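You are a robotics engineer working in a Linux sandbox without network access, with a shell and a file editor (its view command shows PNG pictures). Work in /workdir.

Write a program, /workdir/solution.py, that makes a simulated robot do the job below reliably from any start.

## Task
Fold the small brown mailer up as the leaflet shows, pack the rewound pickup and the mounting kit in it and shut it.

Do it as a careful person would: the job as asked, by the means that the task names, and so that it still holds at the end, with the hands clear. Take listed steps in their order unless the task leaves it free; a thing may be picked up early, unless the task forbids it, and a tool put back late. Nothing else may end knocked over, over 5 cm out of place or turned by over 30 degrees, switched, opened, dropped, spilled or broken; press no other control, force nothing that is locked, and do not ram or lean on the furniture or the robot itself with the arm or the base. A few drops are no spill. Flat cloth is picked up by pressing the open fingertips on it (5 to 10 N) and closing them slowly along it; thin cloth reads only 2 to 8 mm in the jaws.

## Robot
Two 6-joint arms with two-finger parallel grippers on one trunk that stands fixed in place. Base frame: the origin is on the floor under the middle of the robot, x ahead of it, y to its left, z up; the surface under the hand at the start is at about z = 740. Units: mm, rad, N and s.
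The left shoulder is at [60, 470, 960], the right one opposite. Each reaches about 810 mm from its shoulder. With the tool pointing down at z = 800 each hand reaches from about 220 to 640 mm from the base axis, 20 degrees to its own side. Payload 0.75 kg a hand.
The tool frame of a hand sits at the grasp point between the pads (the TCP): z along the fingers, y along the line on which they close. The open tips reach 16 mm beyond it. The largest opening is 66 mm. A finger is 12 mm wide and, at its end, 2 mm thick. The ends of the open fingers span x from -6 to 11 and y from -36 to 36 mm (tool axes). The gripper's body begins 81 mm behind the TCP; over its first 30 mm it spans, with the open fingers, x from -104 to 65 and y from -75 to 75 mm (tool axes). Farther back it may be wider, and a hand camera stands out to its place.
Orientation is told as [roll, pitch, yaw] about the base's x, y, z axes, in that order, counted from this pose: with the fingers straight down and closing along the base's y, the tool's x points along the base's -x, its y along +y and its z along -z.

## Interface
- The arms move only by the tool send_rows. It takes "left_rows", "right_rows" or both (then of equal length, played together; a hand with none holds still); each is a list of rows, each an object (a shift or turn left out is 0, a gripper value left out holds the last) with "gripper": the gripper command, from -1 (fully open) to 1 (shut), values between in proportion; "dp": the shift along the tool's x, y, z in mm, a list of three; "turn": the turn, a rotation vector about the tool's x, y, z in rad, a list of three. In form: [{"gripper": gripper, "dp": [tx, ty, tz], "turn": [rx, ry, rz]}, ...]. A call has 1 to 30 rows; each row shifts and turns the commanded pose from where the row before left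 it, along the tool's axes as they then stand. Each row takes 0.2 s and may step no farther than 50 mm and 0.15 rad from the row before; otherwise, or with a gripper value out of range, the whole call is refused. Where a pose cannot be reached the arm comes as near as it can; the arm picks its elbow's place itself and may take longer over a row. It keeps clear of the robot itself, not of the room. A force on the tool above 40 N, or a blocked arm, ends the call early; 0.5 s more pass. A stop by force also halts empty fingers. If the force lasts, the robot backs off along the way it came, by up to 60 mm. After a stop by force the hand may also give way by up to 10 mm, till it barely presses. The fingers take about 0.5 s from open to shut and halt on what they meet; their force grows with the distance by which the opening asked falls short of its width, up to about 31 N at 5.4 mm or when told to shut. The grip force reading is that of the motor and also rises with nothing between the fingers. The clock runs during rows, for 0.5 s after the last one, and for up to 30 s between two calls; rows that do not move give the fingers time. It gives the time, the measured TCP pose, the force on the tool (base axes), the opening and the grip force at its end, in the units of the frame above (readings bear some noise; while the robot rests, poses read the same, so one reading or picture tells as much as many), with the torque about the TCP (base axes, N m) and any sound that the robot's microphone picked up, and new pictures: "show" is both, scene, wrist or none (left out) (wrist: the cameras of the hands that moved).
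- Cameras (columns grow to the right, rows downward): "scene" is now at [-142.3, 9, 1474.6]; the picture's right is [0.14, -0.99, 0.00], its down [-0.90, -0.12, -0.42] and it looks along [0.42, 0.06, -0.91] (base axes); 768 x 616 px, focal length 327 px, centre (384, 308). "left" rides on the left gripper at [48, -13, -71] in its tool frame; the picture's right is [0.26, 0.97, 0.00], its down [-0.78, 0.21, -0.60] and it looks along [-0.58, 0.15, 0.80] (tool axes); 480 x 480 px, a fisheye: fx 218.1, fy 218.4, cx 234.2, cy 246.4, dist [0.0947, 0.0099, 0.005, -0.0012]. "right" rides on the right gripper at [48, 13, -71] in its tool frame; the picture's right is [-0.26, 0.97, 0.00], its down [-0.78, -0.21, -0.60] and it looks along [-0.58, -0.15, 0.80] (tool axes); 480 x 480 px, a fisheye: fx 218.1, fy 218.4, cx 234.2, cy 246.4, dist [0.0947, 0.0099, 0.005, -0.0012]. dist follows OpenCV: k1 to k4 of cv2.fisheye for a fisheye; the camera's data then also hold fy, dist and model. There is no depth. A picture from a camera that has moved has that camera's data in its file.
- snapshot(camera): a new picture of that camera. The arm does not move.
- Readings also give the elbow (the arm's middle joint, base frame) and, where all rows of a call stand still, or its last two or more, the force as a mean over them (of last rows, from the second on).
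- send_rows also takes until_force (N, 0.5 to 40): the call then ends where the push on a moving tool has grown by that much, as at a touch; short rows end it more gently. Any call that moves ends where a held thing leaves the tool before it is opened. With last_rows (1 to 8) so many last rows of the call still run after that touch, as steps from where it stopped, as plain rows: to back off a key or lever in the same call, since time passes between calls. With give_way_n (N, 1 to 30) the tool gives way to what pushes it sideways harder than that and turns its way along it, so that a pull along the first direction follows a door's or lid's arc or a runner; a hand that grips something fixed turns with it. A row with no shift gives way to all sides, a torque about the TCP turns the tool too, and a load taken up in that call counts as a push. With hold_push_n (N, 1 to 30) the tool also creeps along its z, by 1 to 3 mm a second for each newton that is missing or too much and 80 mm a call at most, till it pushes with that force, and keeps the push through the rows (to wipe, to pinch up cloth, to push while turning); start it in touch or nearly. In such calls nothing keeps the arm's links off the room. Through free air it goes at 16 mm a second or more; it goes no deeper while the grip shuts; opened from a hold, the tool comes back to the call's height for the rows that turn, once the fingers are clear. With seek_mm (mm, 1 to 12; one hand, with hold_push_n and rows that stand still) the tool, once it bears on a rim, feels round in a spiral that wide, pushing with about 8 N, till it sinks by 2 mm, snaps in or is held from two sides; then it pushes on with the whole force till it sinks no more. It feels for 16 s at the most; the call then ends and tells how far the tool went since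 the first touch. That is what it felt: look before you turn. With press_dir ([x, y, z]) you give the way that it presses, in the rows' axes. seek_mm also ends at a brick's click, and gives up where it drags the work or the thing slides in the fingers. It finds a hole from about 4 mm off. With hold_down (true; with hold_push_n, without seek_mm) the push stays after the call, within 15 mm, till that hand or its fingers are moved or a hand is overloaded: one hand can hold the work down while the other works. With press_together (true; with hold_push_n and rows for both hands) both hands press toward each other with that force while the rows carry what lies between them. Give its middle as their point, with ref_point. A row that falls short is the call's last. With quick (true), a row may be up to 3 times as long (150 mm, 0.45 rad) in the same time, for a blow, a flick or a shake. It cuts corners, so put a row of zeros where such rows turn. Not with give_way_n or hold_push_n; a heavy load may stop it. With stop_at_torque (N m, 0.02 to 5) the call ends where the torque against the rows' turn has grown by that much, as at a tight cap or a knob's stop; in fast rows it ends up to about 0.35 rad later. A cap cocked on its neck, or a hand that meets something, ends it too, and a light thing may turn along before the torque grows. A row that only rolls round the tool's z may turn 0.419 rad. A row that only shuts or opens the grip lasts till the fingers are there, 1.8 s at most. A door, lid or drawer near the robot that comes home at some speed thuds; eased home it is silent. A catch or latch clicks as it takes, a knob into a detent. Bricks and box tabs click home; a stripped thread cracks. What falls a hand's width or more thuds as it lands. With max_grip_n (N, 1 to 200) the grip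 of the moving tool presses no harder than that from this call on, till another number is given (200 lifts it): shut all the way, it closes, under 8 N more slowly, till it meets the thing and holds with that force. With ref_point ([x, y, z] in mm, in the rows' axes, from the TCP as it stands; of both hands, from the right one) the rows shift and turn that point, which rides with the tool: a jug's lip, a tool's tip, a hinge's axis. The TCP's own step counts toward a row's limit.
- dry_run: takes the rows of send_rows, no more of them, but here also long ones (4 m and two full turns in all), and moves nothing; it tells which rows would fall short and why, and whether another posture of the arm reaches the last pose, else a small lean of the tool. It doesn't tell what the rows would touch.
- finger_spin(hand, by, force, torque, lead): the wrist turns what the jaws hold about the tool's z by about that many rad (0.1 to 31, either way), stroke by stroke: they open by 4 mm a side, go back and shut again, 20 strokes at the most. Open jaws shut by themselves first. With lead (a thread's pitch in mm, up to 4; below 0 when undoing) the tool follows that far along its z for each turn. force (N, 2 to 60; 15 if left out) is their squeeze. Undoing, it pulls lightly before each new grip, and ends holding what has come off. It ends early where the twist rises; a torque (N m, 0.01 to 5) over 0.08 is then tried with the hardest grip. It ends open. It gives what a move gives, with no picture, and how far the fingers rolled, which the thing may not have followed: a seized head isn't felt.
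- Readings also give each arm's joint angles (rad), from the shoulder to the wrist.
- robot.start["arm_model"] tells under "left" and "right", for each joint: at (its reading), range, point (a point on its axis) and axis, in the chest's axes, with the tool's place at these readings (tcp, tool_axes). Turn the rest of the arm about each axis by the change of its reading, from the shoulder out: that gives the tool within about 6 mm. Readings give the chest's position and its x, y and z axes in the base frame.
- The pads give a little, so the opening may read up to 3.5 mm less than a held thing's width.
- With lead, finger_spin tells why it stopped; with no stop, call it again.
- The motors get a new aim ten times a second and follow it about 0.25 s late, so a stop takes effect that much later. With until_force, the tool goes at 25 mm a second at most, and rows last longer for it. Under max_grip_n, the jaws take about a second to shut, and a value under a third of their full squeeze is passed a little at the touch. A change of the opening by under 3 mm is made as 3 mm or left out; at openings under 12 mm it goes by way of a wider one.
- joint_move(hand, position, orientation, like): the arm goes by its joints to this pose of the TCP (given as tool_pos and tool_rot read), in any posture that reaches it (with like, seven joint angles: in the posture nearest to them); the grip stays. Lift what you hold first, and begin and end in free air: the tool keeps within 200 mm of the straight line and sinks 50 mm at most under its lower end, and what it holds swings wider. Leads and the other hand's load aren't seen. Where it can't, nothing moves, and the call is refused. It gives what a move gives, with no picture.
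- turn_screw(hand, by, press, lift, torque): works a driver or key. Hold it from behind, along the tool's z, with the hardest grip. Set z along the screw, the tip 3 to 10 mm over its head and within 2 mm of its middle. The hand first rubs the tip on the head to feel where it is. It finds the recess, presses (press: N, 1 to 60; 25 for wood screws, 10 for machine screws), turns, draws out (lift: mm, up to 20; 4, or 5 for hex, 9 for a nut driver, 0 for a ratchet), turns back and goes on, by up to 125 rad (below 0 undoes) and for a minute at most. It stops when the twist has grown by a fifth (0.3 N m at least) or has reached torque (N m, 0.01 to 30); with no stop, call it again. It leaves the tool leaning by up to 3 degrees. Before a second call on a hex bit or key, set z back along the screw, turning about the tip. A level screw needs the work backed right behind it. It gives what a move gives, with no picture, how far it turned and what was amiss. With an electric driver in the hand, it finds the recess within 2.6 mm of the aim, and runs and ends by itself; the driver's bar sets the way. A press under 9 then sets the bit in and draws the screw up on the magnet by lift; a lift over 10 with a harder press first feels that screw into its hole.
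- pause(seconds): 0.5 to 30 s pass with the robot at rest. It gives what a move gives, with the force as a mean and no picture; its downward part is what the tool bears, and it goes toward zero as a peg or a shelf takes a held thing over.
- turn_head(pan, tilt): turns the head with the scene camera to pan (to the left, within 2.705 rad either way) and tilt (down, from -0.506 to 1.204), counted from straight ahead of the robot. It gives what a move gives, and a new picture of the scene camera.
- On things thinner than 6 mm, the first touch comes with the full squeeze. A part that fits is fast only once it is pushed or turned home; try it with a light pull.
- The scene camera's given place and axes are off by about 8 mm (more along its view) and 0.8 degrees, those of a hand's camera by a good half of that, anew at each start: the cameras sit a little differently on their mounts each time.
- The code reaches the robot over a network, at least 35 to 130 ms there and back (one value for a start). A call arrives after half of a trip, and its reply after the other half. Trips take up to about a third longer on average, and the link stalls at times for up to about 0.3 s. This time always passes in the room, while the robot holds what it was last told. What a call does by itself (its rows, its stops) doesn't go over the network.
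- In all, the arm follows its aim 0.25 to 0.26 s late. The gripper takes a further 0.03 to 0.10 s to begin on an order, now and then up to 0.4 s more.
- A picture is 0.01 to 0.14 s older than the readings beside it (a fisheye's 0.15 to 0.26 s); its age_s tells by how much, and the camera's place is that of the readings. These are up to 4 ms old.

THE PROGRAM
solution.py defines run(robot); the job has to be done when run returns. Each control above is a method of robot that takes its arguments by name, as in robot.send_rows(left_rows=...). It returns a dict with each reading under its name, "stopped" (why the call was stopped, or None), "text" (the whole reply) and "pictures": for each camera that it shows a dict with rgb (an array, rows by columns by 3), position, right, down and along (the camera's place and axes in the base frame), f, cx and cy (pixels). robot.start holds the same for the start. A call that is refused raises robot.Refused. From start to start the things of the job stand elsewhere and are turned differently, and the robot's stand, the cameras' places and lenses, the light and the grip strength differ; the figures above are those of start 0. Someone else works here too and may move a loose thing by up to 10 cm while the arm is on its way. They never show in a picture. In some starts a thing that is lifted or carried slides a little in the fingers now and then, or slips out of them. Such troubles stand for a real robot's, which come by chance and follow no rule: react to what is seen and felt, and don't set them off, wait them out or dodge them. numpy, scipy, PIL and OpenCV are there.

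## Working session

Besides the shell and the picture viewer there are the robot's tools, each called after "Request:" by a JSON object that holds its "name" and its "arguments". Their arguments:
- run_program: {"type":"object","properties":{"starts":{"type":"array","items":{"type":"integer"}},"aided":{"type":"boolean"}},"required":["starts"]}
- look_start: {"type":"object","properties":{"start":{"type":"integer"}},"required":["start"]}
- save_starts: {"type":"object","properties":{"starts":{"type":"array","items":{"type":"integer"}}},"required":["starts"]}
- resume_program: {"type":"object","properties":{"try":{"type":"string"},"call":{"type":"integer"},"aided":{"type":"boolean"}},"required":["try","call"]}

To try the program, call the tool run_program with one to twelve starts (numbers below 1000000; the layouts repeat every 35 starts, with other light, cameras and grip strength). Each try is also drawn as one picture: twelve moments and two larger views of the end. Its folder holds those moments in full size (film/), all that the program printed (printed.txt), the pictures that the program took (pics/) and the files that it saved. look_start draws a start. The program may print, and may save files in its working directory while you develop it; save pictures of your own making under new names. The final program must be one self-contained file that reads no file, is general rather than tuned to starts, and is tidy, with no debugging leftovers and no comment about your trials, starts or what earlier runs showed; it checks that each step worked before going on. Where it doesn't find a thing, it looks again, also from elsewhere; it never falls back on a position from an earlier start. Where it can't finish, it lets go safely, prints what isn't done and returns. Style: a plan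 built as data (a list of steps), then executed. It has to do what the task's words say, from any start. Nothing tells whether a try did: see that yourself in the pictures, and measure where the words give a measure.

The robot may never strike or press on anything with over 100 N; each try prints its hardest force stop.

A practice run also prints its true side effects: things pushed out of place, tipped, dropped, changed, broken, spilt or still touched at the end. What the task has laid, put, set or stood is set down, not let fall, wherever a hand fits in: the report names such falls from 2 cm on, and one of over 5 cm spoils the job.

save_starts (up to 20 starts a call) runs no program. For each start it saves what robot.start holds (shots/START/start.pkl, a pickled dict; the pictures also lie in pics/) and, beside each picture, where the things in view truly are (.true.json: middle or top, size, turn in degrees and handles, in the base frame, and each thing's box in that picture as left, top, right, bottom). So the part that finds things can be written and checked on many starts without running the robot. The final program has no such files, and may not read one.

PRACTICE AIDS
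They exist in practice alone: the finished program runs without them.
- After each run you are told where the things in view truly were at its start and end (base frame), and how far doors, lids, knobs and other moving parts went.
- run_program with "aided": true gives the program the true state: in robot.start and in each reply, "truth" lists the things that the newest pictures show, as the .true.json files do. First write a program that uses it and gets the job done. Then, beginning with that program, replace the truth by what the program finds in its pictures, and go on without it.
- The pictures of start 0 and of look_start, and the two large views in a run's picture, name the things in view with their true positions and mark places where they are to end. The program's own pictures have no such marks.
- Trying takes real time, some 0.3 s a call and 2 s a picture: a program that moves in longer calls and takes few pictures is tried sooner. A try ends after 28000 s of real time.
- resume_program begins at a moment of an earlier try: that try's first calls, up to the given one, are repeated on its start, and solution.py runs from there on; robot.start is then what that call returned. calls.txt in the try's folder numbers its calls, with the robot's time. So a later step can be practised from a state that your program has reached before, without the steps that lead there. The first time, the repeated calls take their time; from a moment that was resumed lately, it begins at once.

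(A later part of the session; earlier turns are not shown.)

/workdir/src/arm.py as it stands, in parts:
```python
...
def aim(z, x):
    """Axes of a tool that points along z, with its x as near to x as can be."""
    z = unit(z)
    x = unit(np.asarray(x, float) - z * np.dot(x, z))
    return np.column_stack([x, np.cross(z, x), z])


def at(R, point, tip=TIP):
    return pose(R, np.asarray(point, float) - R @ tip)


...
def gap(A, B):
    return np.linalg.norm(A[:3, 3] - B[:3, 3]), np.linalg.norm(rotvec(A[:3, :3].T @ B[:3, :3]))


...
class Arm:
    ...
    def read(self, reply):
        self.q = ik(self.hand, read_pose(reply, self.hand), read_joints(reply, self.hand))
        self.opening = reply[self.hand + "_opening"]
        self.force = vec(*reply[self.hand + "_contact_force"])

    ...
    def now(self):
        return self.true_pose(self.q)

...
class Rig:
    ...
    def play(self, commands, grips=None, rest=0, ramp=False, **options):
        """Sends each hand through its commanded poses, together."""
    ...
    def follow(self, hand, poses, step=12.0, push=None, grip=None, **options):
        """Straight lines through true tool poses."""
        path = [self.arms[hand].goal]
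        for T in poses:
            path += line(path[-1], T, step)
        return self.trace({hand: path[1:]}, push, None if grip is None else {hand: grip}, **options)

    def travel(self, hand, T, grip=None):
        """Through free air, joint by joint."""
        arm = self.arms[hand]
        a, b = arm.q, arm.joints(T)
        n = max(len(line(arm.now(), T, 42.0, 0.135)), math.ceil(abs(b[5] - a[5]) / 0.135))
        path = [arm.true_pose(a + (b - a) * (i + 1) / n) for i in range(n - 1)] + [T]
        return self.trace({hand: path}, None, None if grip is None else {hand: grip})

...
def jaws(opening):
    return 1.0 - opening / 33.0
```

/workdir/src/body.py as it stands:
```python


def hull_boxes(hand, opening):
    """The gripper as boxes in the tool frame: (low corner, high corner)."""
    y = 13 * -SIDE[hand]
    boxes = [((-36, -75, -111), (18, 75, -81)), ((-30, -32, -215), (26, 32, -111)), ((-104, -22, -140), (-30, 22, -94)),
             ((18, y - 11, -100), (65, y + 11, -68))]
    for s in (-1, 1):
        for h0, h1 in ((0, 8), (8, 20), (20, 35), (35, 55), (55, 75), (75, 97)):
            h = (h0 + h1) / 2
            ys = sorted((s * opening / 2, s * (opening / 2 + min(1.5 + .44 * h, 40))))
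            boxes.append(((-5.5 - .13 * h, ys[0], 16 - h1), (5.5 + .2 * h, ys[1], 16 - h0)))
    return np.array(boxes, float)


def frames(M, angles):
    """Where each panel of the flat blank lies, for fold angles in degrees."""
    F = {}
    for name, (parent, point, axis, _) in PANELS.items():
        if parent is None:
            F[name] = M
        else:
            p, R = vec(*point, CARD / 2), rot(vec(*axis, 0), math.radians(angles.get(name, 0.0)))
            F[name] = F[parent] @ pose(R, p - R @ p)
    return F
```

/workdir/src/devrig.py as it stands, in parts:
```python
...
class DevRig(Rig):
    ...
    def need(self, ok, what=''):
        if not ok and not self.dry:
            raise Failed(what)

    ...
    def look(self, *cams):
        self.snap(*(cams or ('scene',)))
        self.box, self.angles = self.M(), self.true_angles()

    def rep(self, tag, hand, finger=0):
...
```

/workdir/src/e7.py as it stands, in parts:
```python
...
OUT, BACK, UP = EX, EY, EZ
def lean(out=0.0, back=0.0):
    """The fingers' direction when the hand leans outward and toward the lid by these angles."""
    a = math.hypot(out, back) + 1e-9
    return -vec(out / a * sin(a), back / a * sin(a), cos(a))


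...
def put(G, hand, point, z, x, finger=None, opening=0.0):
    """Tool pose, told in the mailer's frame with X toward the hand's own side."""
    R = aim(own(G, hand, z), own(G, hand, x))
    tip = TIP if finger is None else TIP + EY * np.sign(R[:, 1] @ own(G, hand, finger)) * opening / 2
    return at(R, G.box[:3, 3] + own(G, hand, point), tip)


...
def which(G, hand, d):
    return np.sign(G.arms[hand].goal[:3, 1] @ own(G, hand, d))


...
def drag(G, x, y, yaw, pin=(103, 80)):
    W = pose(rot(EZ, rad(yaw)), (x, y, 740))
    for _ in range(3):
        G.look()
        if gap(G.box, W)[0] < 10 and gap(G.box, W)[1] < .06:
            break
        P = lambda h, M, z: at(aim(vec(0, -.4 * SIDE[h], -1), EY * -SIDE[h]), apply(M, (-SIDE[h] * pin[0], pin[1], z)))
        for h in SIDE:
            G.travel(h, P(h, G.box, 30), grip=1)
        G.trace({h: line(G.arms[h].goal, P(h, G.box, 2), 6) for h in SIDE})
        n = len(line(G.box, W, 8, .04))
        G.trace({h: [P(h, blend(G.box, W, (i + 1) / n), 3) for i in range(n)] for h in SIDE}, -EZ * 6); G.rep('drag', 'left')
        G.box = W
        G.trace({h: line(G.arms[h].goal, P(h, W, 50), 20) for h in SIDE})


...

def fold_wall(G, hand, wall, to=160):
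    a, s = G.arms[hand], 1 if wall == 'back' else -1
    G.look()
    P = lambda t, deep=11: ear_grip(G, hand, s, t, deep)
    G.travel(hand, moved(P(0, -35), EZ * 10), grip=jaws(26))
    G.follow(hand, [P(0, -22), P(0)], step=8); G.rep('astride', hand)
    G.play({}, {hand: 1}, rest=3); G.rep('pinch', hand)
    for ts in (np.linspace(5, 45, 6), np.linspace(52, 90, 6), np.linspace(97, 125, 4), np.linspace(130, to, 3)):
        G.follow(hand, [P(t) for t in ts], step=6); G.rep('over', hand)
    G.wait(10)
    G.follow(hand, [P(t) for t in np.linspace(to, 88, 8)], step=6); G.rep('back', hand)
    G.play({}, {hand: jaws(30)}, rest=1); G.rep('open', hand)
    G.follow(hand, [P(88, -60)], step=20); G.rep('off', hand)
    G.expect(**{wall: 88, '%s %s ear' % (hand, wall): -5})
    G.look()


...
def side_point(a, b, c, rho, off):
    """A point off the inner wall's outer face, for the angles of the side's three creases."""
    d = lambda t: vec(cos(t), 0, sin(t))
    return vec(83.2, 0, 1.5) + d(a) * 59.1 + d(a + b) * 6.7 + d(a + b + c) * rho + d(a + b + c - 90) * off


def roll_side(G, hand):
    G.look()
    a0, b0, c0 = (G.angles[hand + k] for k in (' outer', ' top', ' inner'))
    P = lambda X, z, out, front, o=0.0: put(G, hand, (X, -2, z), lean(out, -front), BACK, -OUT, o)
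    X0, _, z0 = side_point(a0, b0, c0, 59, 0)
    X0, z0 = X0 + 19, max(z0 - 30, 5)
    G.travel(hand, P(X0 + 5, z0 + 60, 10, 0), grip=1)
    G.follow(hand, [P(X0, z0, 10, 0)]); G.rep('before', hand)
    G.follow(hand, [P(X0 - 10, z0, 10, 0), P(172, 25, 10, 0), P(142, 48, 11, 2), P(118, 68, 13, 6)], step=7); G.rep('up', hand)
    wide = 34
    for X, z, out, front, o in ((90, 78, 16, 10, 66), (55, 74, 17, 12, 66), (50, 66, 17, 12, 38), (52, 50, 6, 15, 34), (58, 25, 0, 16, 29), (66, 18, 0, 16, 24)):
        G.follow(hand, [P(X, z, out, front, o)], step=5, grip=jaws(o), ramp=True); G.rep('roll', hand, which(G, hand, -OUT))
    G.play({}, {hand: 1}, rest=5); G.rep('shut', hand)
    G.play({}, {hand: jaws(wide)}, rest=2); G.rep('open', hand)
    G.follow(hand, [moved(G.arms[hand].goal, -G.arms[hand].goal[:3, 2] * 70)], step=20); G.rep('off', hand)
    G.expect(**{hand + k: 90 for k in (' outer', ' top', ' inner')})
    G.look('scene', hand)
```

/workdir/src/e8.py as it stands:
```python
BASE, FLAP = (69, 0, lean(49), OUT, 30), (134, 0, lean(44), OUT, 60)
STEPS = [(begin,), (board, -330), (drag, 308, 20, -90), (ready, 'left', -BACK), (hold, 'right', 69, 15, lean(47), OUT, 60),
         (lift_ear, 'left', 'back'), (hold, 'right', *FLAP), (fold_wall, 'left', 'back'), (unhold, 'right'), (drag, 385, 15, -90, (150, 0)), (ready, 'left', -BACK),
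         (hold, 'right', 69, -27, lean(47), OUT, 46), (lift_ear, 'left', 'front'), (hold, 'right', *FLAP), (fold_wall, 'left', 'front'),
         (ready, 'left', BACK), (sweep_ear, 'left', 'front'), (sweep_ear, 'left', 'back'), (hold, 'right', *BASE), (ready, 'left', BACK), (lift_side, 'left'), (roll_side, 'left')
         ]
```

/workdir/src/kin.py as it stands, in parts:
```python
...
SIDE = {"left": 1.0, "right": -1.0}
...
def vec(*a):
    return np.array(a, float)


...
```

Request:
{"name": "resume_program", "arguments": {"try": "034_start7", "call": 156, "aided": true}}

```text
start 7: the program ran to its end; ended at 328 s after 16 calls; force stops 1, the hardest at 40 N; side effects: parcel goods was pushed out of place; pickup mailer right side is still touched; picture: runs/035_start7/film.png
truly, at the start (base frame, mm): small brown mailer middle [302.0, 68.0, 741.0], turned -88.0 degrees; rewound pickup middle [410.0, -174.0, 756.0], turned 130.0 degrees; small brown mailer inside top [306.0, 68.0, 743.0], turned -88.0 degrees; mounting kit middle [347.0, -226.0, 756.0], turned 130.0 degrees; small brown mailer back wall middle [383.0, 71.0, 741.0], turned to -0.0 degrees (shut 90.0, open 0.0); small brown mailer left back ear middle [378.0, 173.0, 741.0], turned to 0.0 degrees (shut 90.0, open 0.0); small brown mailer left outer wall middle [298.0, 181.0, 741.0], turned to -0.0 degrees (shut 90.0, open 0.0); small brown mailer front wall middle [222.0, 65.0, 741.0], turned to 0.0 degrees (shut 90.0, open 0.0); small brown mailer left wall top middle [297.0, 214.0, 741.0], turned to -0.0 degrees (shut 90.0, open 0.0); small brown mailer left front ear middle [219.0, 168.0, 741.0], turned to -0.0 degrees (shut 90.0, open 0.0); small brown mailer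 lid middle [463.0, 74.0, 741.0], turned to -0.0 degrees (shut 90.0, open 0.0); small brown mailer right back ear middle [385.0, -31.0, 741.0], turned to 0.0 degrees (shut 90.0, open 0.0); small brown mailer left lid wing middle [459.0, 167.0, 741.0], turned to 0.0 degrees (shut 90.0, open 0.0); small brown mailer left inner wall middle [296.0, 246.0, 741.0], turned to -0.0 degrees (shut 90.0, open 0.0); small brown mailer right outer wall middle [306.0, -45.0, 741.0], turned to -0.0 degrees (shut 90.0, open 0.0); small brown mailer right front ear middle [226.0, -37.0, 741.0], turned to -0.0 degrees (shut 90.0, open 0.0)
truly, at the end (base frame, mm): small brown mailer middle [375.0, 39.0, 741.0], turned -90.0 degrees; rewound pickup middle [412.0, -306.0, 756.0], turned 126.0 degrees; small brown mailer inside top [379.0, 39.0, 743.0], turned -90.0 degrees; mounting kit middle [346.0, -354.0, 756.0], turned 126.0 degrees; small brown mailer right outer wall middle [375.0, -74.0, 741.0], turned to -0.0 degrees (shut 90.0, open 0.0); small brown mailer right wall top middle [375.0, -107.0, 742.0], turned to 0.0 degrees (shut 90.0, open 0.0); small brown mailer right back ear middle [437.0, -64.0, 768.0], turned to -1.0 degrees (shut 90.0, open 0.0); small brown mailer right front ear middle [318.0, -63.0, 769.0], turned to -9.8 degrees (shut 90.0, open 0.0); small brown mailer right inner wall middle [375.0, -139.0, 742.0], turned to 0.1 degrees (shut 90.0, open 0.0); small brown mailer left inner wall middle [376.0, 161.0, 813.0], turned to 66.6 degrees (shut 90.0, open 0.0); small brown mailer left front ear middle [345.0, 122.0, 771.0], turned to 83.1 degrees (shut 90.0, open 0.0); small brown mailer front wall middle [322.0, 39.0, 771.0], turned to 87.0 degrees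 (shut 90.0, open 0.0); small brown mailer left back ear middle [416.0, 119.0, 776.0], turned to 90.0 degrees (shut 90.0, open 0.0); small brown mailer left wall top middle [376.0, 168.0, 784.0], turned to 1.2 degrees (shut 90.0, open 0.0); small brown mailer left outer wall middle [376.0, 144.0, 762.0], turned to 42.6 degrees (shut 90.0, open 0.0); small brown mailer left lid wing middle [466.0, 132.0, 843.0], turned to 0.1 degrees (shut 90.0, open 0.0)
truly, parts that move: small brown mailer back wall turns from 90 (shut) to 0 (open) degrees: -0 at the start, -0 to 141.3 on the way, 69.7 at the end; small brown mailer left back ear turns from 90 (shut) to 0 (open) degrees: 0 at the start, -39.2 to 158.3 on the way, 90 at the end; small brown mailer left outer wall turns from 90 (shut) to 0 (open) degrees: -0 at the start, -0 to 83.7 on the way, 42.6 at the end; small brown mailer front wall turns from 90 (shut) to 0 (open) degrees: 0 at the start, 0 to 146.2 on the way, 87 at the end; small brown mailer left wall top turns from 90 (shut) to 0 (open) degrees: -0 at the start, -0.5 to 14.2 on the way, 1.2 at the end; small brown mailer left front ear turns from 90 (shut) to 0 (open) degrees: -0 at the start, -38.6 to 151.6 on the way, 83.1 at the end; small brown mailer lid turns from 90 (shut) to 0 (open) degrees: -0 at the start, -0 to 0.1 on the way, 0.1 at the end; small brown mailer right back ear turns from 90 (shut) to 0 (open) degrees: 0 at the start, -10.7 to 0.3 on the way, -1 at the end
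```

```bash
cd /workdir; ./o; cat pics.py
```

```text
-- 21 roll_side ['left'] from call 156 t 304.6
159 before  l at -221 -4 4 err -2 -2 -1 F -5 -8 5 op 0/22 | back=69 front=78 lbe=80 lfe=78 li=30 rfe=-10 | 378 11 -91  
160 up      l at -119 -2 68 err -1 2 0 F -2 1 -6 op 0/22 | li=86 lo=23 lt=12 | 379 10 -91  li/+0
161 roll    l at -91 -2 79 err -1 1 1 F 8 11 -5 op 66/0 | li=90 lo=39 | 379 10 -91  li/+0
162 roll    l at -57 -3 75 err -1 1 1 F -11 -7 5 op 66/1 | li=97 lo=26 lt=9 | 379 10 -91  li/-0
163 roll    l at -52 -3 71 err -1 1 5 F -12 -8 10 op 39/1 | lbe=101 lfe=102 li=108 lo=52 | 379 10 -91  li/-0
164 roll    l at -48 -3 64 err 5 0 14 F -13 -11 17 op 34/2 | lbe=116 lfe=121 lo=59 | 379 10 -91  li/-0
   !! 165 stopped in row 5 (left hand): the force on the tool passed its limit at 40 N (the readings []
165 roll    l at -43 -4 61 err 0 0 0 F 0 -0 3 op 28/2 | back=75 front=89 lbe=139 lfe=152 lo=68 | 379 10 -91  li/-0
166 roll    l at -42 -3 59 err 25 3 40 F 6 -8 30 op 24/0 | back=80 lbe=158 lfe=87 lo=73 | 380 10 -92  li/-0
167 shut    l at -57 -2 52 err 22 4 34 F 7 -4 21 op 0/22 | back=71 lfe=108 li=113 lo=84 | 381 10 -92  li/-0
168 open    l at -44 -2 54 err 24 6 36 F 9 -2 21 op 32/0 | lbe=155 lfe=92 li=116 lo=80 | 382 20 -93  li/-0
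169 off     l at -47 -15 95 err 3 2 9 F 12 8 -6 op 34/0 | lbe=90 lfe=84 li=68 lo=43 lt=1 | 375 39 -90  
FAILED blank moved
exec(open('/workdir/dev.py').read())
import sys
L=load(sys.argv[1] if sys.argv[1]!='-' else None);ims=[]
S=int(sys.argv[3]) if len(sys.argv)>3 else 400
for i,d in enumerate(L):
    for c,p in d.get('pics',{}).items():
        im=p['rgb']
        if c=='scene':
            u=View(p).project([350,190,790]).astype(int);im=im[max(u[1]-130,0):max(u[1]-130,0)+240,u[0]-120:u[0]+120]
        im=cv2.resize(im,(S,S),interpolation=cv2.INTER_AREA if c!='scene' else cv2.INTER_CUBIC).copy()
        cv2.putText(im,'%d %s %s'%(d.get('n',i+1),c[0],d['tag']),(3,16),0,.55,(0,255,255),2);ims.append(im)
a,b=(sys.argv[2].split(':') if len(sys.argv)>2 else ('',''))
ims=ims[int(a or 0):int(b or 999)]
save('a',grid(ims,max(1,min(len(ims),1700//S))))
```

```bash
cd /workdir; python3 - <<'E'
s=open('src/e7.py').read()
i,j=s.index('def roll_side'),s.index("    G.play({}, {hand: 1}, rest=5); G.rep('shut'")
s=s[:i]+'''def roll_side(G, hand):
    G.look()
    a0, b0, c0 = (G.angles[hand + k] for k in (' outer', ' top', ' inner'))
    P = lambda X, z, out, front, o=0.0: put(G, hand, (X, front / 5, z), lean(out, -front), -BACK, -OUT, o)
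    X0, _, z0 = side_point(a0, b0, c0, 59, 0)
    X0, z0 = X0 + 6, max(z0 - 25, 7)
    G.travel(hand, P(X0 + 30, z0 + 40, 47, 0), grip=1)
    G.follow(hand, [P(X0, z0, 47, 0)]); G.rep('before', hand)
    G.follow(hand, [P(180, 14, 47, 0), P(160, 45, 45, 0)], step=7); G.rep('up', hand)
    G.follow(hand, [P(130, 75, 38, 0)], step=7); G.rep('up', hand)
    wide = 34
    for X, z, out, front, o in ((95, 87, 28, 0, 40), (64, 85, 22, 5, 66), (54, 73, 20, 8, 66), (52, 68, 18, 10, 38), (53, 50, 8, 20, 34), (58, 25, 0, 28, 29), (66, 18, 0, 28, 24)):
        G.follow(hand, [P(X, z, out, front, o)], step=5, grip=jaws(o), ramp=True); G.rep('roll', hand, which(G, hand, -OUT))
        G.need(gap(G.arms[hand].now(), G.arms[hand].goal)[0] < 12)
'''+s[j:]
open('src/e7.py','w').write(s)
E
./mk -r 034 156 kin.py cam.py model.py body.py arm.py devrig.py e7.py e8.py; ./dry 21| grep -v board
```

```text
-- 9 drag   drag:686 l:lw/cam 0 r:rw/cam 0
-- 18 hold   hold:702 r:rw/rail 0
      before l q [-0.28  0.61  2.09 -1.38  0.85  0.89] tip [-202.   -0.   13.]
      up l q [-0.4   0.53  2.04 -1.3   0.79  0.66] tip [-160.   -0.   45.]
      up l q [-0.52  0.45  1.95 -1.01  0.73  0.25] tip [-130.    0.   75.]
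      roll l q [-0.62  0.46  1.82 -0.63  0.74 -0.19] tip [-113.   -0.   78.]
      roll l q [-0.72  0.47  1.77 -0.38  0.68 -0.49] tip [-95.   1.  73.]
      roll l q [-0.77  0.5   1.76 -0.27  0.62 -0.61] tip [-85.   2.  62.]
      roll l q [-0.82  0.53  1.71 -0.14  0.63 -0.76] tip [-70.   2.  62.]
-- 21 roll_side   roll_side:818 l:tuck/d405 0
      roll l q [-0.93  0.57  1.69  0.38  0.65 -1.27] tip [-70.   4.  48.]
      roll l q [-1.01  0.66  1.66  0.72  0.73 -1.58] tip [-72.   6.  25.]
      roll l q [-1.01  0.67  1.69  0.75  0.7  -1.6 ] tip [-78.   6.  18.]
      shut l q [-1.01  0.67  1.69  0.75  0.7  -1.6 ] tip [-78.   6.  18.]
      open l q [-1.01  0.67  1.69  0.75  0.7  -1.6 ] tip [-78.   6.  18.]
      off l q [-1.07  0.49  1.75  0.67  0.82 -1.55] tip [-78. -27.  80.]
```

Request:
{"name": "resume_program", "arguments": {"try": "034_start7", "call": 156, "aided": true}}

```text
start 7: the program ran to its end; ended at 332 s after 17 calls; force stops 0; side effects: parcel goods was pushed out of place; pickup mailer is still touched; pickup mailer left inner is still touched; picture: runs/036_start7/film.png
truly, at the start (base frame, mm): small brown mailer middle [302.0, 68.0, 741.0], turned -88.0 degrees; rewound pickup middle [410.0, -174.0, 756.0], turned 130.0 degrees; small brown mailer inside top [306.0, 68.0, 743.0], turned -88.0 degrees; mounting kit middle [347.0, -226.0, 756.0], turned 130.0 degrees; small brown mailer back wall middle [383.0, 71.0, 741.0], turned to -0.0 degrees (shut 90.0, open 0.0); small brown mailer left back ear middle [378.0, 173.0, 741.0], turned to 0.0 degrees (shut 90.0, open 0.0); small brown mailer left outer wall middle [298.0, 181.0, 741.0], turned to -0.0 degrees (shut 90.0, open 0.0); small brown mailer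 front wall middle [222.0, 65.0, 741.0], turned to 0.0 degrees (shut 90.0, open 0.0); small brown mailer left wall top middle [297.0, 214.0, 741.0], turned to -0.0 degrees (shut 90.0, open 0.0); small brown mailer left front ear middle [219.0, 168.0, 741.0], turned to -0.0 degrees (shut 90.0, open 0.0); small brown mailer lid middle [463.0, 74.0, 741.0], turned to -0.0 degrees (shut 90.0, open 0.0); small brown mailer right back ear middle [385.0, -31.0, 741.0], turned to 0.0 degrees (shut 90.0, open 0.0); small brown mailer left lid wing middle [459.0, 167.0, 741.0], turned to 0.0 degrees (shut 90.0, open 0.0); small brown mailer left inner wall middle [296.0, 246.0, 741.0], turned to -0.0 degrees (shut 90.0, open 0.0); small brown mailer right outer wall middle [306.0, -45.0, 741.0], turned to -0.0 degrees (shut 90.0, open 0.0); small brown mailer right front ear middle [226.0, -37.0, 741.0], turned to -0.0 degrees (shut 90.0, open 0.0)
truly, at the end (base frame, mm): small brown mailer middle [377.0, 11.0, 741.0], turned -90.0 degrees; rewound pickup middle [412.0, -306.0, 756.0], turned 126.0 degrees; small brown mailer inside top [381.0, 11.0, 743.0], turned -90.0 degrees; mounting kit middle [346.0, -354.0, 756.0], turned 126.0 degrees; small brown mailer right outer wall middle [377.0, -102.0, 742.0], turned to 0.1 degrees (shut 90.0, open 0.0); small brown mailer left inner wall middle [377.0, 96.0, 809.0], turned to 81.3 degrees (shut 90.0, open 0.0); small brown mailer left wall top middle [377.0, 123.0, 797.0], turned to 19.8 degrees (shut 90.0, open 0.0); small brown mailer left front ear middle [341.0, 95.0, 774.0], turned to 80.7 degrees (shut 90.0, open 0.0); small brown mailer right back ear middle [439.0, -91.0, 767.0], turned to -1.0 degrees (shut 90.0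, open 0.0); small brown mailer right front ear middle [316.0, -91.0, 768.0], turned to -9.8 degrees (shut 90.0, open 0.0); small brown mailer right wall top middle [377.0, -135.0, 742.0], turned to 0.1 degrees (shut 90.0, open 0.0); small brown mailer left outer wall middle [377.0, 109.0, 768.0], turned to 62.1 degrees (shut 90.0, open 0.0); small brown mailer left back ear middle [418.0, 95.0, 776.0], turned to 80.3 degrees (shut 90.0, open 0.0); small brown mailer right inner wall middle [377.0, -166.0, 742.0], turned to 0.1 degrees (shut 90.0, open 0.0); small brown mailer front wall middle [319.0, 11.0, 770.0], turned to 77.3 degrees (shut 90.0, open 0.0); small brown mailer back wall middle [440.0, 11.0, 769.0], turned to 68.4 degrees (shut 90.0, open 0.0)
truly, parts that move: small brown mailer back wall turns from 90 (shut) to 0 (open) degrees: -0 at the start, -0 to 68.8 on the way, 68.4 at the end; small brown mailer left back ear turns from 90 (shut) to 0 (open) degrees: 0 at the start, 0 to 90.1 on the way, 80.3 at the end; small brown mailer left outer wall turns from 90 (shut) to 0 (open) degrees: -0 at the start, -0 to 90.5 on the way, 62.1 at the end; small brown mailer front wall turns from 90 (shut) to 0 (open) degrees: 0 at the start, 0 to 77.5 on the way, 77.3 at the end; small brown mailer left wall top turns from 90 (shut) to 0 (open) degrees: -0 at the start, -0.5 to 41.6 on the way, 19.8 at the end; small brown mailer left front ear turns from 90 (shut) to 0 (open) degrees: -0 at the start, -0 to 90.3 on the way, 80.7 at the end; small brown mailer lid turns from 90 (shut) to 0 (open) degrees: -0 at the start, -0 to 0.1 on the way, 0.1 at the end; small brown mailer right back ear turns from 90 (shut) to 0 (open) degrees: 0 at the start, -1 to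 0 on the way, -1 at the end
```

```bash
cd /workdir; ./o
```

```text
-- 21 roll_side ['left'] from call 156 t 304.6
159 before  l at -207 -0 7 err -1 -0 0 F -3 -8 7 op 0/22 | back=69 front=78 lbe=80 lfe=78 li=30 rfe=-10 | 378 11 -91  
160 up      l at -160 -1 43 err -0 -1 -2 F -3 -1 -9 op 0/22 | li=47 lo=12 lt=7 | 378 11 -91  li/-2
161 up      l at -132 1 74 err -2 1 -1 F -1 -0 -8 op 0/23 | li=52 lo=36 | 378 11 -91  li/-0
162 roll    l at -96 1 88 err -2 1 0 F -8 -9 4 op 40/0 | li=56 lo=59 lt=10 | 378 11 -91  li/-0
163 roll    l at -64 1 86 err -0 -0 1 F -10 -8 5 op 66/0 | lbe=85 lfe=86 lo=79 | 378 11 -91  li/-0
164 roll    l at -54 1 75 err 1 -1 2 F -9 -7 4 op 66/0 | li=72 lo=83 lt=12 | 378 11 -91  li/-0
165 roll    l at -51 2 69 err 1 -1 1 F -11 -8 4 op 39/2 | lbe=88 li=81 lo=86 lt=9 | 378 11 -91  lo/+0 lt/+0 li/-0
166 roll    l at -52 3 52 err 2 -1 2 F -10 -6 4 op 33/0 | lfe=90 li=109 lo=90 | 378 11 -91  lo/+0 li/-0
167 roll    l at -55 7 34 err 3 2 9 F -12 -7 13 op 29/4 | li=129 lt=17 | 378 11 -91  lo/+0 lt/+3 li/-0
168 roll    l at -60 8 28 err 6 2 10 F 4 0 11 op 25/3 | li=124 lt=32 | 378 11 -91  lo/+0 lt/+2 li/-0
169 shut    l at -75 8 26 err 3 2 8 F -2 -1 12 op 18/21 | lt=42 | 378 11 -91  lo/+0 lt/+2 li/-0
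170 open    l at -75 6 22 err 3 1 4 F 3 1 7 op 35/1 | li=120 lt=36 | 378 11 -91  li/-0
171 off     l at -79 -25 79 err -2 -0 -1 F 12 7 -6 op 35/0 | lbe=80 lfe=81 li=81 lo=62 lt=20 | 377 11 -90  li/-0
```

```bash
cd /workdir
python3 - <<'E'
s=open('src/e7.py').read()
s=s.replace("((95, 87, 28, 0, 40), (64, 85, 22, 5, 66), (54, 73, 20, 8, 66), (52, 68, 18, 10, 38), (53, 50, 8, 20, 34), (58, 25, 0, 28, 29), (66, 18, 0, 28, 24))",
"((100, 80, 28, 0, 14), (73, 78, 22, 5, 28), (68, 68, 20, 8, 28), (67, 60, 17, 11, 25), (67, 52, 12, 16, 22), (67, 42, 4, 24, 20), (69, 20, 0, 28, 18))").replace("P(130, 75, 38, 0)","P(130, 70, 38, 0)")
open('src/e7.py','w').write(s)
E
./mk -r 034 156 kin.py cam.py model.py body.py arm.py devrig.py e7.py e8.py; ./dry | grep -v board
```

```text
-- 9 drag   drag:686 l:lw/cam 0 r:rw/cam 0
-- 18 hold   hold:702 r:rw/rail 0
```

Request:
{"name": "resume_program", "arguments": {"try": "034_start7", "call": 156, "aided": true}}

```text
start 7: the program ran to its end; ended at 323 s after 12 calls; force stops 0; side effects: parcel goods was pushed out of place; pickup mailer is still touched; pickup mailer left roll is still touched; pickup mailer left inner is still touched; picture: runs/037_start7/film.png
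truly, at the start (base frame, mm): small brown mailer middle [302.0, 68.0, 741.0], turned -88.0 degrees; rewound pickup middle [410.0, -174.0, 756.0], turned 130.0 degrees; small brown mailer inside top [306.0, 68.0, 743.0], turned -88.0 degrees; mounting kit middle [347.0, -226.0, 756.0], turned 130.0 degrees; small brown mailer back wall middle [383.0, 71.0, 741.0], turned to -0.0 degrees (shut 90.0, open 0.0); small brown mailer left back ear middle [378.0, 173.0, 741.0], turned to 0.0 degrees (shut 90.0, open 0.0); small brown mailer left outer wall middle [298.0, 181.0, 741.0], turned to -0.0 degrees (shut 90.0, open 0.0); small brown mailer front wall middle [222.0, 65.0, 741.0], turned to 0.0 degrees (shut 90.0, open 0.0); small brown mailer left wall top middle [297.0, 214.0, 741.0], turned to -0.0 degrees (shut 90.0, open 0.0); small brown mailer left front ear middle [219.0, 168.0, 741.0], turned to -0.0 degrees (shut 90.0, open 0.0); small brown mailer lid middle [463.0, 74.0, 741.0], turned to -0.0 degrees (shut 90.0, open 0.0); small brown mailer right back ear middle [385.0, -31.0, 741.0], turned to 0.0 degrees (shut 90.0, open 0.0); small brown mailer left lid wing middle [459.0, 167.0, 741.0], turned to 0.0 degrees (shut 90.0, open 0.0); small brown mailer left inner wall middle [296.0, 246.0, 741.0], turned to -0.0 degrees (shut 90.0, open 0.0); small brown mailer right outer wall middle [306.0, -45.0, 741.0], turned to -0.0 degrees (shut 90.0, open 0.0); small brown mailer right front ear middle [226.0, -37.0, 741.0], turned to -0.0 degrees (shut 90.0, open 0.0)
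truly, at the end (base frame, mm): small brown mailer middle [378.0, 11.0, 741.0], turned -91.0 degrees; rewound pickup middle [412.0, -306.0, 756.0], turned 126.0 degrees; small brown mailer inside top [382.0, 11.0, 743.0], turned -91.0 degrees; mounting kit middle [346.0, -354.0, 756.0], turned 126.0 degrees; small brown mailer left wall top middle [379.0, 92.0, 804.0], turned to 10.2 degrees (shut 90.0, open 0.0); small brown mailer left inner wall middle [379.0, 64.0, 815.0], turned to 62.3 degrees (shut 90.0, open 0.0); small brown mailer right outer wall middle [377.0, -102.0, 742.0], turned to 0.1 degrees (shut 90.0, open 0.0); small brown mailer left outer wall middle [379.0, 93.0, 771.0], turned to 91.2 degrees (shut 90.0, open 0.0); small brown mailer left front ear middle [344.0, 90.0, 774.0], turned to 93.7 degrees (shut 90.0, open 0.0); small brown mailer right back ear middle [439.0, -93.0, 768.0], turned to -1.0 degrees (shut 90.0, open 0.0); small brown mailer right front ear middle [316.0, -91.0, 768.0], turned to -9.8 degrees (shut 90.0, open 0.0); small brown mailer left back ear middle [420.0, 89.0, 776.0], turned to 92.2 degrees (shut 90.0, open 0.0); small brown mailer right wall top middle [376.0, -135.0, 742.0], turned to 0.1 degrees (shut 90.0, open 0.0); small brown mailer left lid wing middle [470.0, 103.0, 843.0], turned to 0.1 degrees (shut 90.0, open 0.0); small brown mailer right inner wall middle [376.0, -167.0, 742.0], turned to 0.1 degrees (shut 90.0, open 0.0); small brown mailer front wall middle [320.0, 11.0, 770.0], turned to 77.4 degrees (shut 90.0, open 0.0)
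truly, parts that move: small brown mailer back wall turns from 90 (shut) to 0 (open) degrees: -0 at the start, -0 to 68.8 on the way, 68.8 at the end; small brown mailer left back ear turns from 90 (shut) to 0 (open) degrees: 0 at the start, 0 to 92.2 on the way, 92.2 at the end; small brown mailer left outer wall turns from 90 (shut) to 0 (open) degrees: -0 at the start, -0 to 91.2 on the way, 91.2 at the end; small brown mailer front wall turns from 90 (shut) to 0 (open) degrees: 0 at the start, 0 to 77.5 on the way, 77.4 at the end; small brown mailer left wall top turns from 90 (shut) to 0 (open) degrees: -0 at the start, -0.5 to 11.6 on the way, 10.2 at the end; small brown mailer left front ear turns from 90 (shut) to 0 (open) degrees: -0 at the start, -0 to 93.7 on the way, 93.7 at the end; small brown mailer lid turns from 90 (shut) to 0 (open) degrees: -0 at the start, -0 to 0.1 on the way, 0.1 at the end; small brown mailer right back ear turns from 90 (shut) to 0 (open) degrees: 0 at the start, -1 to 0 on the way, -1 at the end
```

```bash
cd /workdir; ./o
```

```text
-- 21 roll_side ['left'] from call 156 t 304.6
159 before  l at -207 -0 7 err -1 -0 0 F -3 -8 7 op 0/22 | back=69 front=78 lbe=80 lfe=78 li=30 rfe=-10 | 378 11 -91  
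160 up      l at -161 -1 43 err -1 -1 -2 F -3 -0 -9 op 0/22 | li=47 lo=12 lt=7 | 378 11 -91  li/-2
161 up      l at -132 1 70 err -2 1 0 F -1 -0 -8 op 0/23 | li=55 lo=35 lt=10 | 378 11 -91  li/-0
162 roll    l at -103 1 80 err -3 1 0 F -9 -9 4 op 14/0 | lo=57 | 378 11 -91  li/-0
163 roll    l at -73 1 80 err 0 0 1 F -10 -8 5 op 28/0 | lbe=84 lfe=86 li=62 lo=77 | 378 11 -91  li/-0
164 roll    l at -64 1 76 err 4 -0 8 F -3 -2 11 op 28/0 | lbe=86 li=66 lo=83 | 378 11 -91  lt/+0 li/-0
165 roll    l at -58 1 75 err 10 -1 15 F -9 -11 16 op 25/0 | lbe=92 lfe=93 li=62 lo=91 | 378 11 -91  lt/+0 li/-0
FAILED 
```

```bash
cd /workdir; python3 - <<'E'
s=open('src/e7.py').read()
s=s.replace("((100, 80, 28, 0, 14), (73, 78, 22, 5, 28), (68, 68, 20, 8, 28), (67, 60, 17, 11, 25), (67, 52, 12, 16, 22),",
"((96, 71, 28, 0, 14), (80, 72, 22, 5, 28), (70, 68, 20, 8, 28), (67, 60, 17, 11, 25), (67, 52, 12, 16, 22),").replace("[P(130, 70, 38, 0)]","[P(141, 42, 45, 0), P(119, 63, 38, 0)]").replace("[P(180, 14, 47, 0), P(160, 45, 45, 0)]","[P(185, 13, 47, 0), P(152, 19, 47, 0)]")
open('src/e7.py','w').write(s)
E
./mk -r 034 156 kin.py cam.py model.py body.py arm.py devrig.py e7.py e8.py; ./dry | grep -v board
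```

```text
-- 9 drag   drag:686 l:lw/cam 0 r:rw/cam 0
-- 18 hold   hold:702 r:rw/rail 0
```

Request:
{"name": "resume_program", "arguments": {"try": "034_start7", "call": 156, "aided": true}}

```text
start 7: the program ran to its end; ended at 327 s after 15 calls; force stops 0; side effects: parcel goods was pushed out of place; pickup mailer is still touched; pickup mailer left side is still touched; pickup mailer left inner is still touched; picture: runs/038_start7/film.png
truly, at the start (base frame, mm): small brown mailer middle [302.0, 68.0, 741.0], turned -88.0 degrees; rewound pickup middle [410.0, -174.0, 756.0], turned 130.0 degrees; small brown mailer inside top [306.0, 68.0, 743.0], turned -88.0 degrees; mounting kit middle [347.0, -226.0, 756.0], turned 130.0 degrees; small brown mailer back wall middle [383.0, 71.0, 741.0], turned to -0.0 degrees (shut 90.0, open 0.0); small brown mailer left back ear middle [378.0, 173.0, 741.0], turned to 0.0 degrees (shut 90.0, open 0.0); small brown mailer left outer wall middle [298.0, 181.0, 741.0], turned to -0.0 degrees (shut 90.0, open 0.0); small brown mailer front wall middle [222.0, 65.0, 741.0], turned to 0.0 degrees (shut 90.0, open 0.0); small brown mailer left wall top middle [297.0, 214.0, 741.0], turned to -0.0 degrees (shut 90.0, open 0.0); small brown mailer left front ear middle [219.0, 168.0, 741.0], turned to -0.0 degrees (shut 90.0, open 0.0); small brown mailer lid middle [463.0, 74.0, 741.0], turned to -0.0 degrees (shut 90.0, open 0.0); small brown mailer right back ear middle [385.0, -31.0, 741.0], turned to 0.0 degrees (shut 90.0, open 0.0); small brown mailer left lid wing middle [459.0, 167.0, 741.0], turned to 0.0 degrees (shut 90.0, open 0.0); small brown mailer left inner wall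 middle [296.0, 246.0, 741.0], turned to -0.0 degrees (shut 90.0, open 0.0); small brown mailer right outer wall middle [306.0, -45.0, 741.0], turned to -0.0 degrees (shut 90.0, open 0.0); small brown mailer right front ear middle [226.0, -37.0, 741.0], turned to -0.0 degrees (shut 90.0, open 0.0)
truly, at the end (base frame, mm): small brown mailer middle [378.0, 11.0, 741.0], turned -91.0 degrees; rewound pickup middle [412.0, -306.0, 756.0], turned 126.0 degrees; small brown mailer inside top [382.0, 11.0, 743.0], turned -91.0 degrees; mounting kit middle [346.0, -354.0, 756.0], turned 126.0 degrees; small brown mailer left wall top middle [380.0, 90.0, 803.0], turned to 53.0 degrees (shut 90.0, open 0.0); small brown mailer left inner wall middle [379.0, 76.0, 778.0], turned to 102.2 degrees (shut 90.0, open 0.0); small brown mailer left outer wall middle [380.0, 94.0, 771.0], turned to 90.9 degrees (shut 90.0, open 0.0); small brown mailer right outer wall middle [377.0, -102.0, 742.0], turned to 0.1 degrees (shut 90.0, open 0.0); small brown mailer left front ear middle [342.0, 89.0, 775.0], turned to 94.2 degrees (shut 90.0, open 0.0); small brown mailer left back ear middle [421.0, 89.0, 776.0], turned to 93.7 degrees (shut 90.0, open 0.0); small brown mailer right back ear middle [439.0, -93.0, 767.0], turned to -1.0 degrees (shut 90.0, open 0.0); small brown mailer right wall top middle [376.0, -135.0, 742.0], turned to 0.1 degrees (shut 90.0, open 0.0); small brown mailer right front ear middle [314.0, -91.0, 767.0], turned to -9.8 degrees (shut 90.0, open 0.0); small brown mailer right inner wall middle [376.0, -167.0, 742.0], turned to 0.1 degrees (shut 90.0, open 0.0); small brown mailer front wall middle [319.0, 12.0, 770.0], turned to 74.0 degrees (shut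 90.0, open 0.0); small brown mailer back wall middle [441.0, 10.0, 769.0], turned to 67.8 degrees (shut 90.0, open 0.0)
truly, parts that move: small brown mailer back wall turns from 90 (shut) to 0 (open) degrees: -0 at the start, -0 to 68.8 on the way, 67.8 at the end; small brown mailer left back ear turns from 90 (shut) to 0 (open) degrees: 0 at the start, 0 to 109.6 on the way, 93.7 at the end; small brown mailer left outer wall turns from 90 (shut) to 0 (open) degrees: -0 at the start, -0 to 97.4 on the way, 90.9 at the end; small brown mailer front wall turns from 90 (shut) to 0 (open) degrees: 0 at the start, 0 to 77.5 on the way, 74 at the end; small brown mailer left wall top turns from 90 (shut) to 0 (open) degrees: -0 at the start, -0.5 to 60.7 on the way, 53 at the end; small brown mailer left front ear turns from 90 (shut) to 0 (open) degrees: -0 at the start, -0 to 123.9 on the way, 94.2 at the end; small brown mailer lid turns from 90 (shut) to 0 (open) degrees: -0 at the start, -0 to 0.1 on the way, 0.1 at the end; small brown mailer right back ear turns from 90 (shut) to 0 (open) degrees: 0 at the start, -1 to 0 on the way, -1 at the end
```

```bash
cd /workdir; ./o
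```

```text
-- 21 roll_side ['left'] from call 156 t 304.6
159 before  l at -207 -0 7 err -1 -0 -0 F -3 -8 7 op 0/22 | back=69 front=78 lbe=80 lfe=78 li=30 rfe=-10 | 378 11 -91  
160 up      l at -154 -0 18 err -2 -0 -1 F -4 -3 -4 op 0/22 | li=51 lo=6 lt=8 | 378 11 -91  li/-3
161 up      l at -122 1 62 err -3 1 -1 F -1 -1 -8 op 0/23 | li=37 lo=54 lt=5 | 378 11 -91  li/-0
162 roll    l at -97 0 72 err -1 0 1 F -9 -10 4 op 14/0 | lbe=83 lfe=85 lo=76 | 378 11 -91  li/-0
163 roll    l at -80 0 72 err 0 -1 -0 F -6 -4 4 op 28/1 | lbe=89 lfe=89 li=42 lo=89 | 378 11 -91  li/-0
164 roll    l at -70 1 70 err 0 -1 2 F -12 -9 6 op 28/0 | lbe=103 lfe=113 li=48 lo=95 lt=12 | 378 11 -91  li/-0
165 roll    l at -64 1 65 err 3 -1 5 F -11 -10 8 op 25/0 | lbe=110 lfe=124 li=56 lt=32 | 378 11 -91  li/-0
166 roll    l at -62 3 58 err 5 0 6 F -8 -7 6 op 22/1 | lbe=102 lfe=104 lt=61 | 378 11 -91  lo/+0 li/-0
167 roll    l at -62 5 52 err 4 0 10 F -12 -9 14 op 20/4 | front=74 lbe=98 lfe=99 li=78 lo=92 | 378 11 -91  lo/+0 lt/+1 li/-0
168 roll    l at -64 10 41 err 4 4 20 F -19 -13 25 op 20/11 | lbe=94 lfe=94 li=101 lt=54 | 378 11 -91  lo/+0 lt/+2 li/-0
FAILED 
```

```bash
cd /workdir
python3 - <<'E'
s=open('src/e7.py').read()
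s=s.replace("def fold_wall(G, hand, wall, to=160)","def fold_wall(G, hand, wall, to=178)").replace("np.linspace(130, to, 3)","np.linspace(130, to, 6)")
s=s.replace("(67, 52, 12, 16, 22), (67, 42, 4, 24, 20), (69, 20, 0, 28, 18))","(67, 52, 10, 18, 22), (68, 45, 0, 28, 20))")
s=s.replace("    G.play({}, {hand: 1}, rest=5); G.rep('shut', hand)\n","""    G.play({}, {hand: 1}, rest=3); G.rep('shut', hand)
    G.follow(hand, [P(79, 35, 0, 28)], step=3); G.rep('press', hand)
    G.follow(hand, [P(66, 42, 0, 28, 24)], step=3, grip=jaws(24)); G.rep('wider', hand)
    G.follow(hand, [P(62, 20, 0, 28, 30)], step=5, grip=jaws(30), ramp=True); G.rep('lower', hand)
    G.play({}, {hand: 1}, rest=3); G.rep('shut', hand)
""")
s=s.replace("P = lambda h, M, z: at(aim(vec(0, -.4 * SIDE[h], -1)","P = lambda h, M, z: at(aim(vec(0, -.55 * SIDE[h], -1)")
open('src/e7.py','w').write(s)
E
./mk -r 034 49 kin.py cam.py model.py body.py arm.py devrig.py e7.py e8.py; ./dry | grep -v board
```

```text
-- 18 hold   hold:702 r:rw/rail 0
```

Request:
{"name": "resume_program", "arguments": {"try": "034_start7", "call": 49, "aided": true}}

```text
start 7: the program ran to its end; ended at 333 s after 125 calls; force stops 0; side effects: parcel goods was pushed out of place; pickup mailer is still touched; picture: runs/039_start7/film.png
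truly, at the start (base frame, mm): small brown mailer middle [302.0, 68.0, 741.0], turned -88.0 degrees; rewound pickup middle [410.0, -174.0, 756.0], turned 130.0 degrees; small brown mailer inside top [306.0, 68.0, 743.0], turned -88.0 degrees; mounting kit middle [347.0, -226.0, 756.0], turned 130.0 degrees; small brown mailer back wall middle [383.0, 71.0, 741.0], turned to -0.0 degrees (shut 90.0, open 0.0); small brown mailer left back ear middle [378.0, 173.0, 741.0], turned to 0.0 degrees (shut 90.0, open 0.0); small brown mailer left outer wall middle [298.0, 181.0, 741.0], turned to -0.0 degrees (shut 90.0, open 0.0); small brown mailer front wall middle [222.0, 65.0, 741.0], turned to 0.0 degrees (shut 90.0, open 0.0); small brown mailer left wall top middle [297.0, 214.0, 741.0], turned to -0.0 degrees (shut 90.0, open 0.0); small brown mailer left front ear middle [219.0, 168.0, 741.0], turned to -0.0 degrees (shut 90.0, open 0.0); small brown mailer lid middle [463.0, 74.0, 741.0], turned to -0.0 degrees (shut 90.0, open 0.0); small brown mailer right back ear middle [385.0, -31.0, 741.0], turned to 0.0 degrees (shut 90.0, open 0.0); small brown mailer left lid wing middle [459.0, 167.0, 741.0], turned to 0.0 degrees (shut 90.0, open 0.0); small brown mailer left inner wall middle [296.0, 246.0, 741.0], turned to -0.0 degrees (shut 90.0, open 0.0); small brown mailer right outer wall middle [306.0, -45.0, 741.0], turned to -0.0 degrees (shut 90.0, open 0.0); small brown mailer right front ear middle [226.0, -37.0, 741.0], turned to -0.0 degrees (shut 90.0, open 0.0)
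truly, at the end (base frame, mm): small brown mailer middle [385.0, 7.0, 741.0], turned -91.0 degrees; rewound pickup middle [412.0, -306.0, 756.0], turned 126.0 degrees; small brown mailer inside top [389.0, 7.0, 743.0], turned -91.0 degrees; mounting kit middle [346.0, -354.0, 756.0], turned 126.0 degrees; small brown mailer right outer wall middle [383.0, -106.0, 742.0], turned to 0.0 degrees (shut 90.0, open 0.0); small brown mailer left inner wall middle [386.0, 105.0, 810.0], turned to 65.3 degrees (shut 90.0, open 0.0); small brown mailer left front ear middle [349.0, 92.0, 774.0], turned to 77.7 degrees (shut 90.0, open 0.0); small brown mailer right back ear middle [449.0, -96.0, 767.0], turned to -12.5 degrees (shut 90.0, open 0.0); small brown mailer right front ear middle [321.0, -94.0, 768.0], turned to -12.9 degrees (shut 90.0, open 0.0); small brown mailer right wall top middle [383.0, -139.0, 742.0], turned to 0.8 degrees (shut 90.0, open 0.0); small brown mailer left wall top middle [386.0, 128.0, 791.0], turned to 29.6 degrees (shut 90.0, open 0.0); small brown mailer left outer wall middle [386.0, 109.0, 765.0], turned to 50.9 degrees (shut 90.0, open 0.0); small brown mailer left back ear middle [425.0, 89.0, 775.0], turned to 81.6 degrees (shut 90.0, open 0.0); small brown mailer right inner wall middle [383.0, -171.0, 742.0], turned to 0.1 degrees (shut 90.0, open 0.0); small brown mailer front wall middle [327.0, 7.0, 770.0], turned to 77.0 degrees (shut 90.0, open 0.0); small brown mailer back wall middle [446.0, 6.0, 770.0], turned to 71.3 degrees (shut 90.0, open 0.0)
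truly, parts that move: small brown mailer back wall turns from 90 (shut) to 0 (open) degrees: -0 at the start, -0 to 146.2 on the way, 71.3 at the end; small brown mailer left back ear turns from 90 (shut) to 0 (open) degrees: 0 at the start, -38.4 to 137.9 on the way, 81.6 at the end; small brown mailer left outer wall turns from 90 (shut) to 0 (open) degrees: -0 at the start, -0 to 94.3 on the way, 50.9 at the end; small brown mailer front wall turns from 90 (shut) to 0 (open) degrees: 0 at the start, 0 to 146.4 on the way, 77 at the end; small brown mailer left wall top turns from 90 (shut) to 0 (open) degrees: -0 at the start, -0.2 to 60 on the way, 29.6 at the end; small brown mailer left front ear turns from 90 (shut) to 0 (open) degrees: -0 at the start, -38.3 to 131 on the way, 77.7 at the end; small brown mailer lid turns from 90 (shut) to 0 (open) degrees: -0 at the start, -0 to 0.1 on the way, 0.1 at the end; small brown mailer right back ear turns from 90 (shut) to 0 (open) degrees: 0 at the start, -27.4 to 0.3 on the way, -12.5 at the end
```

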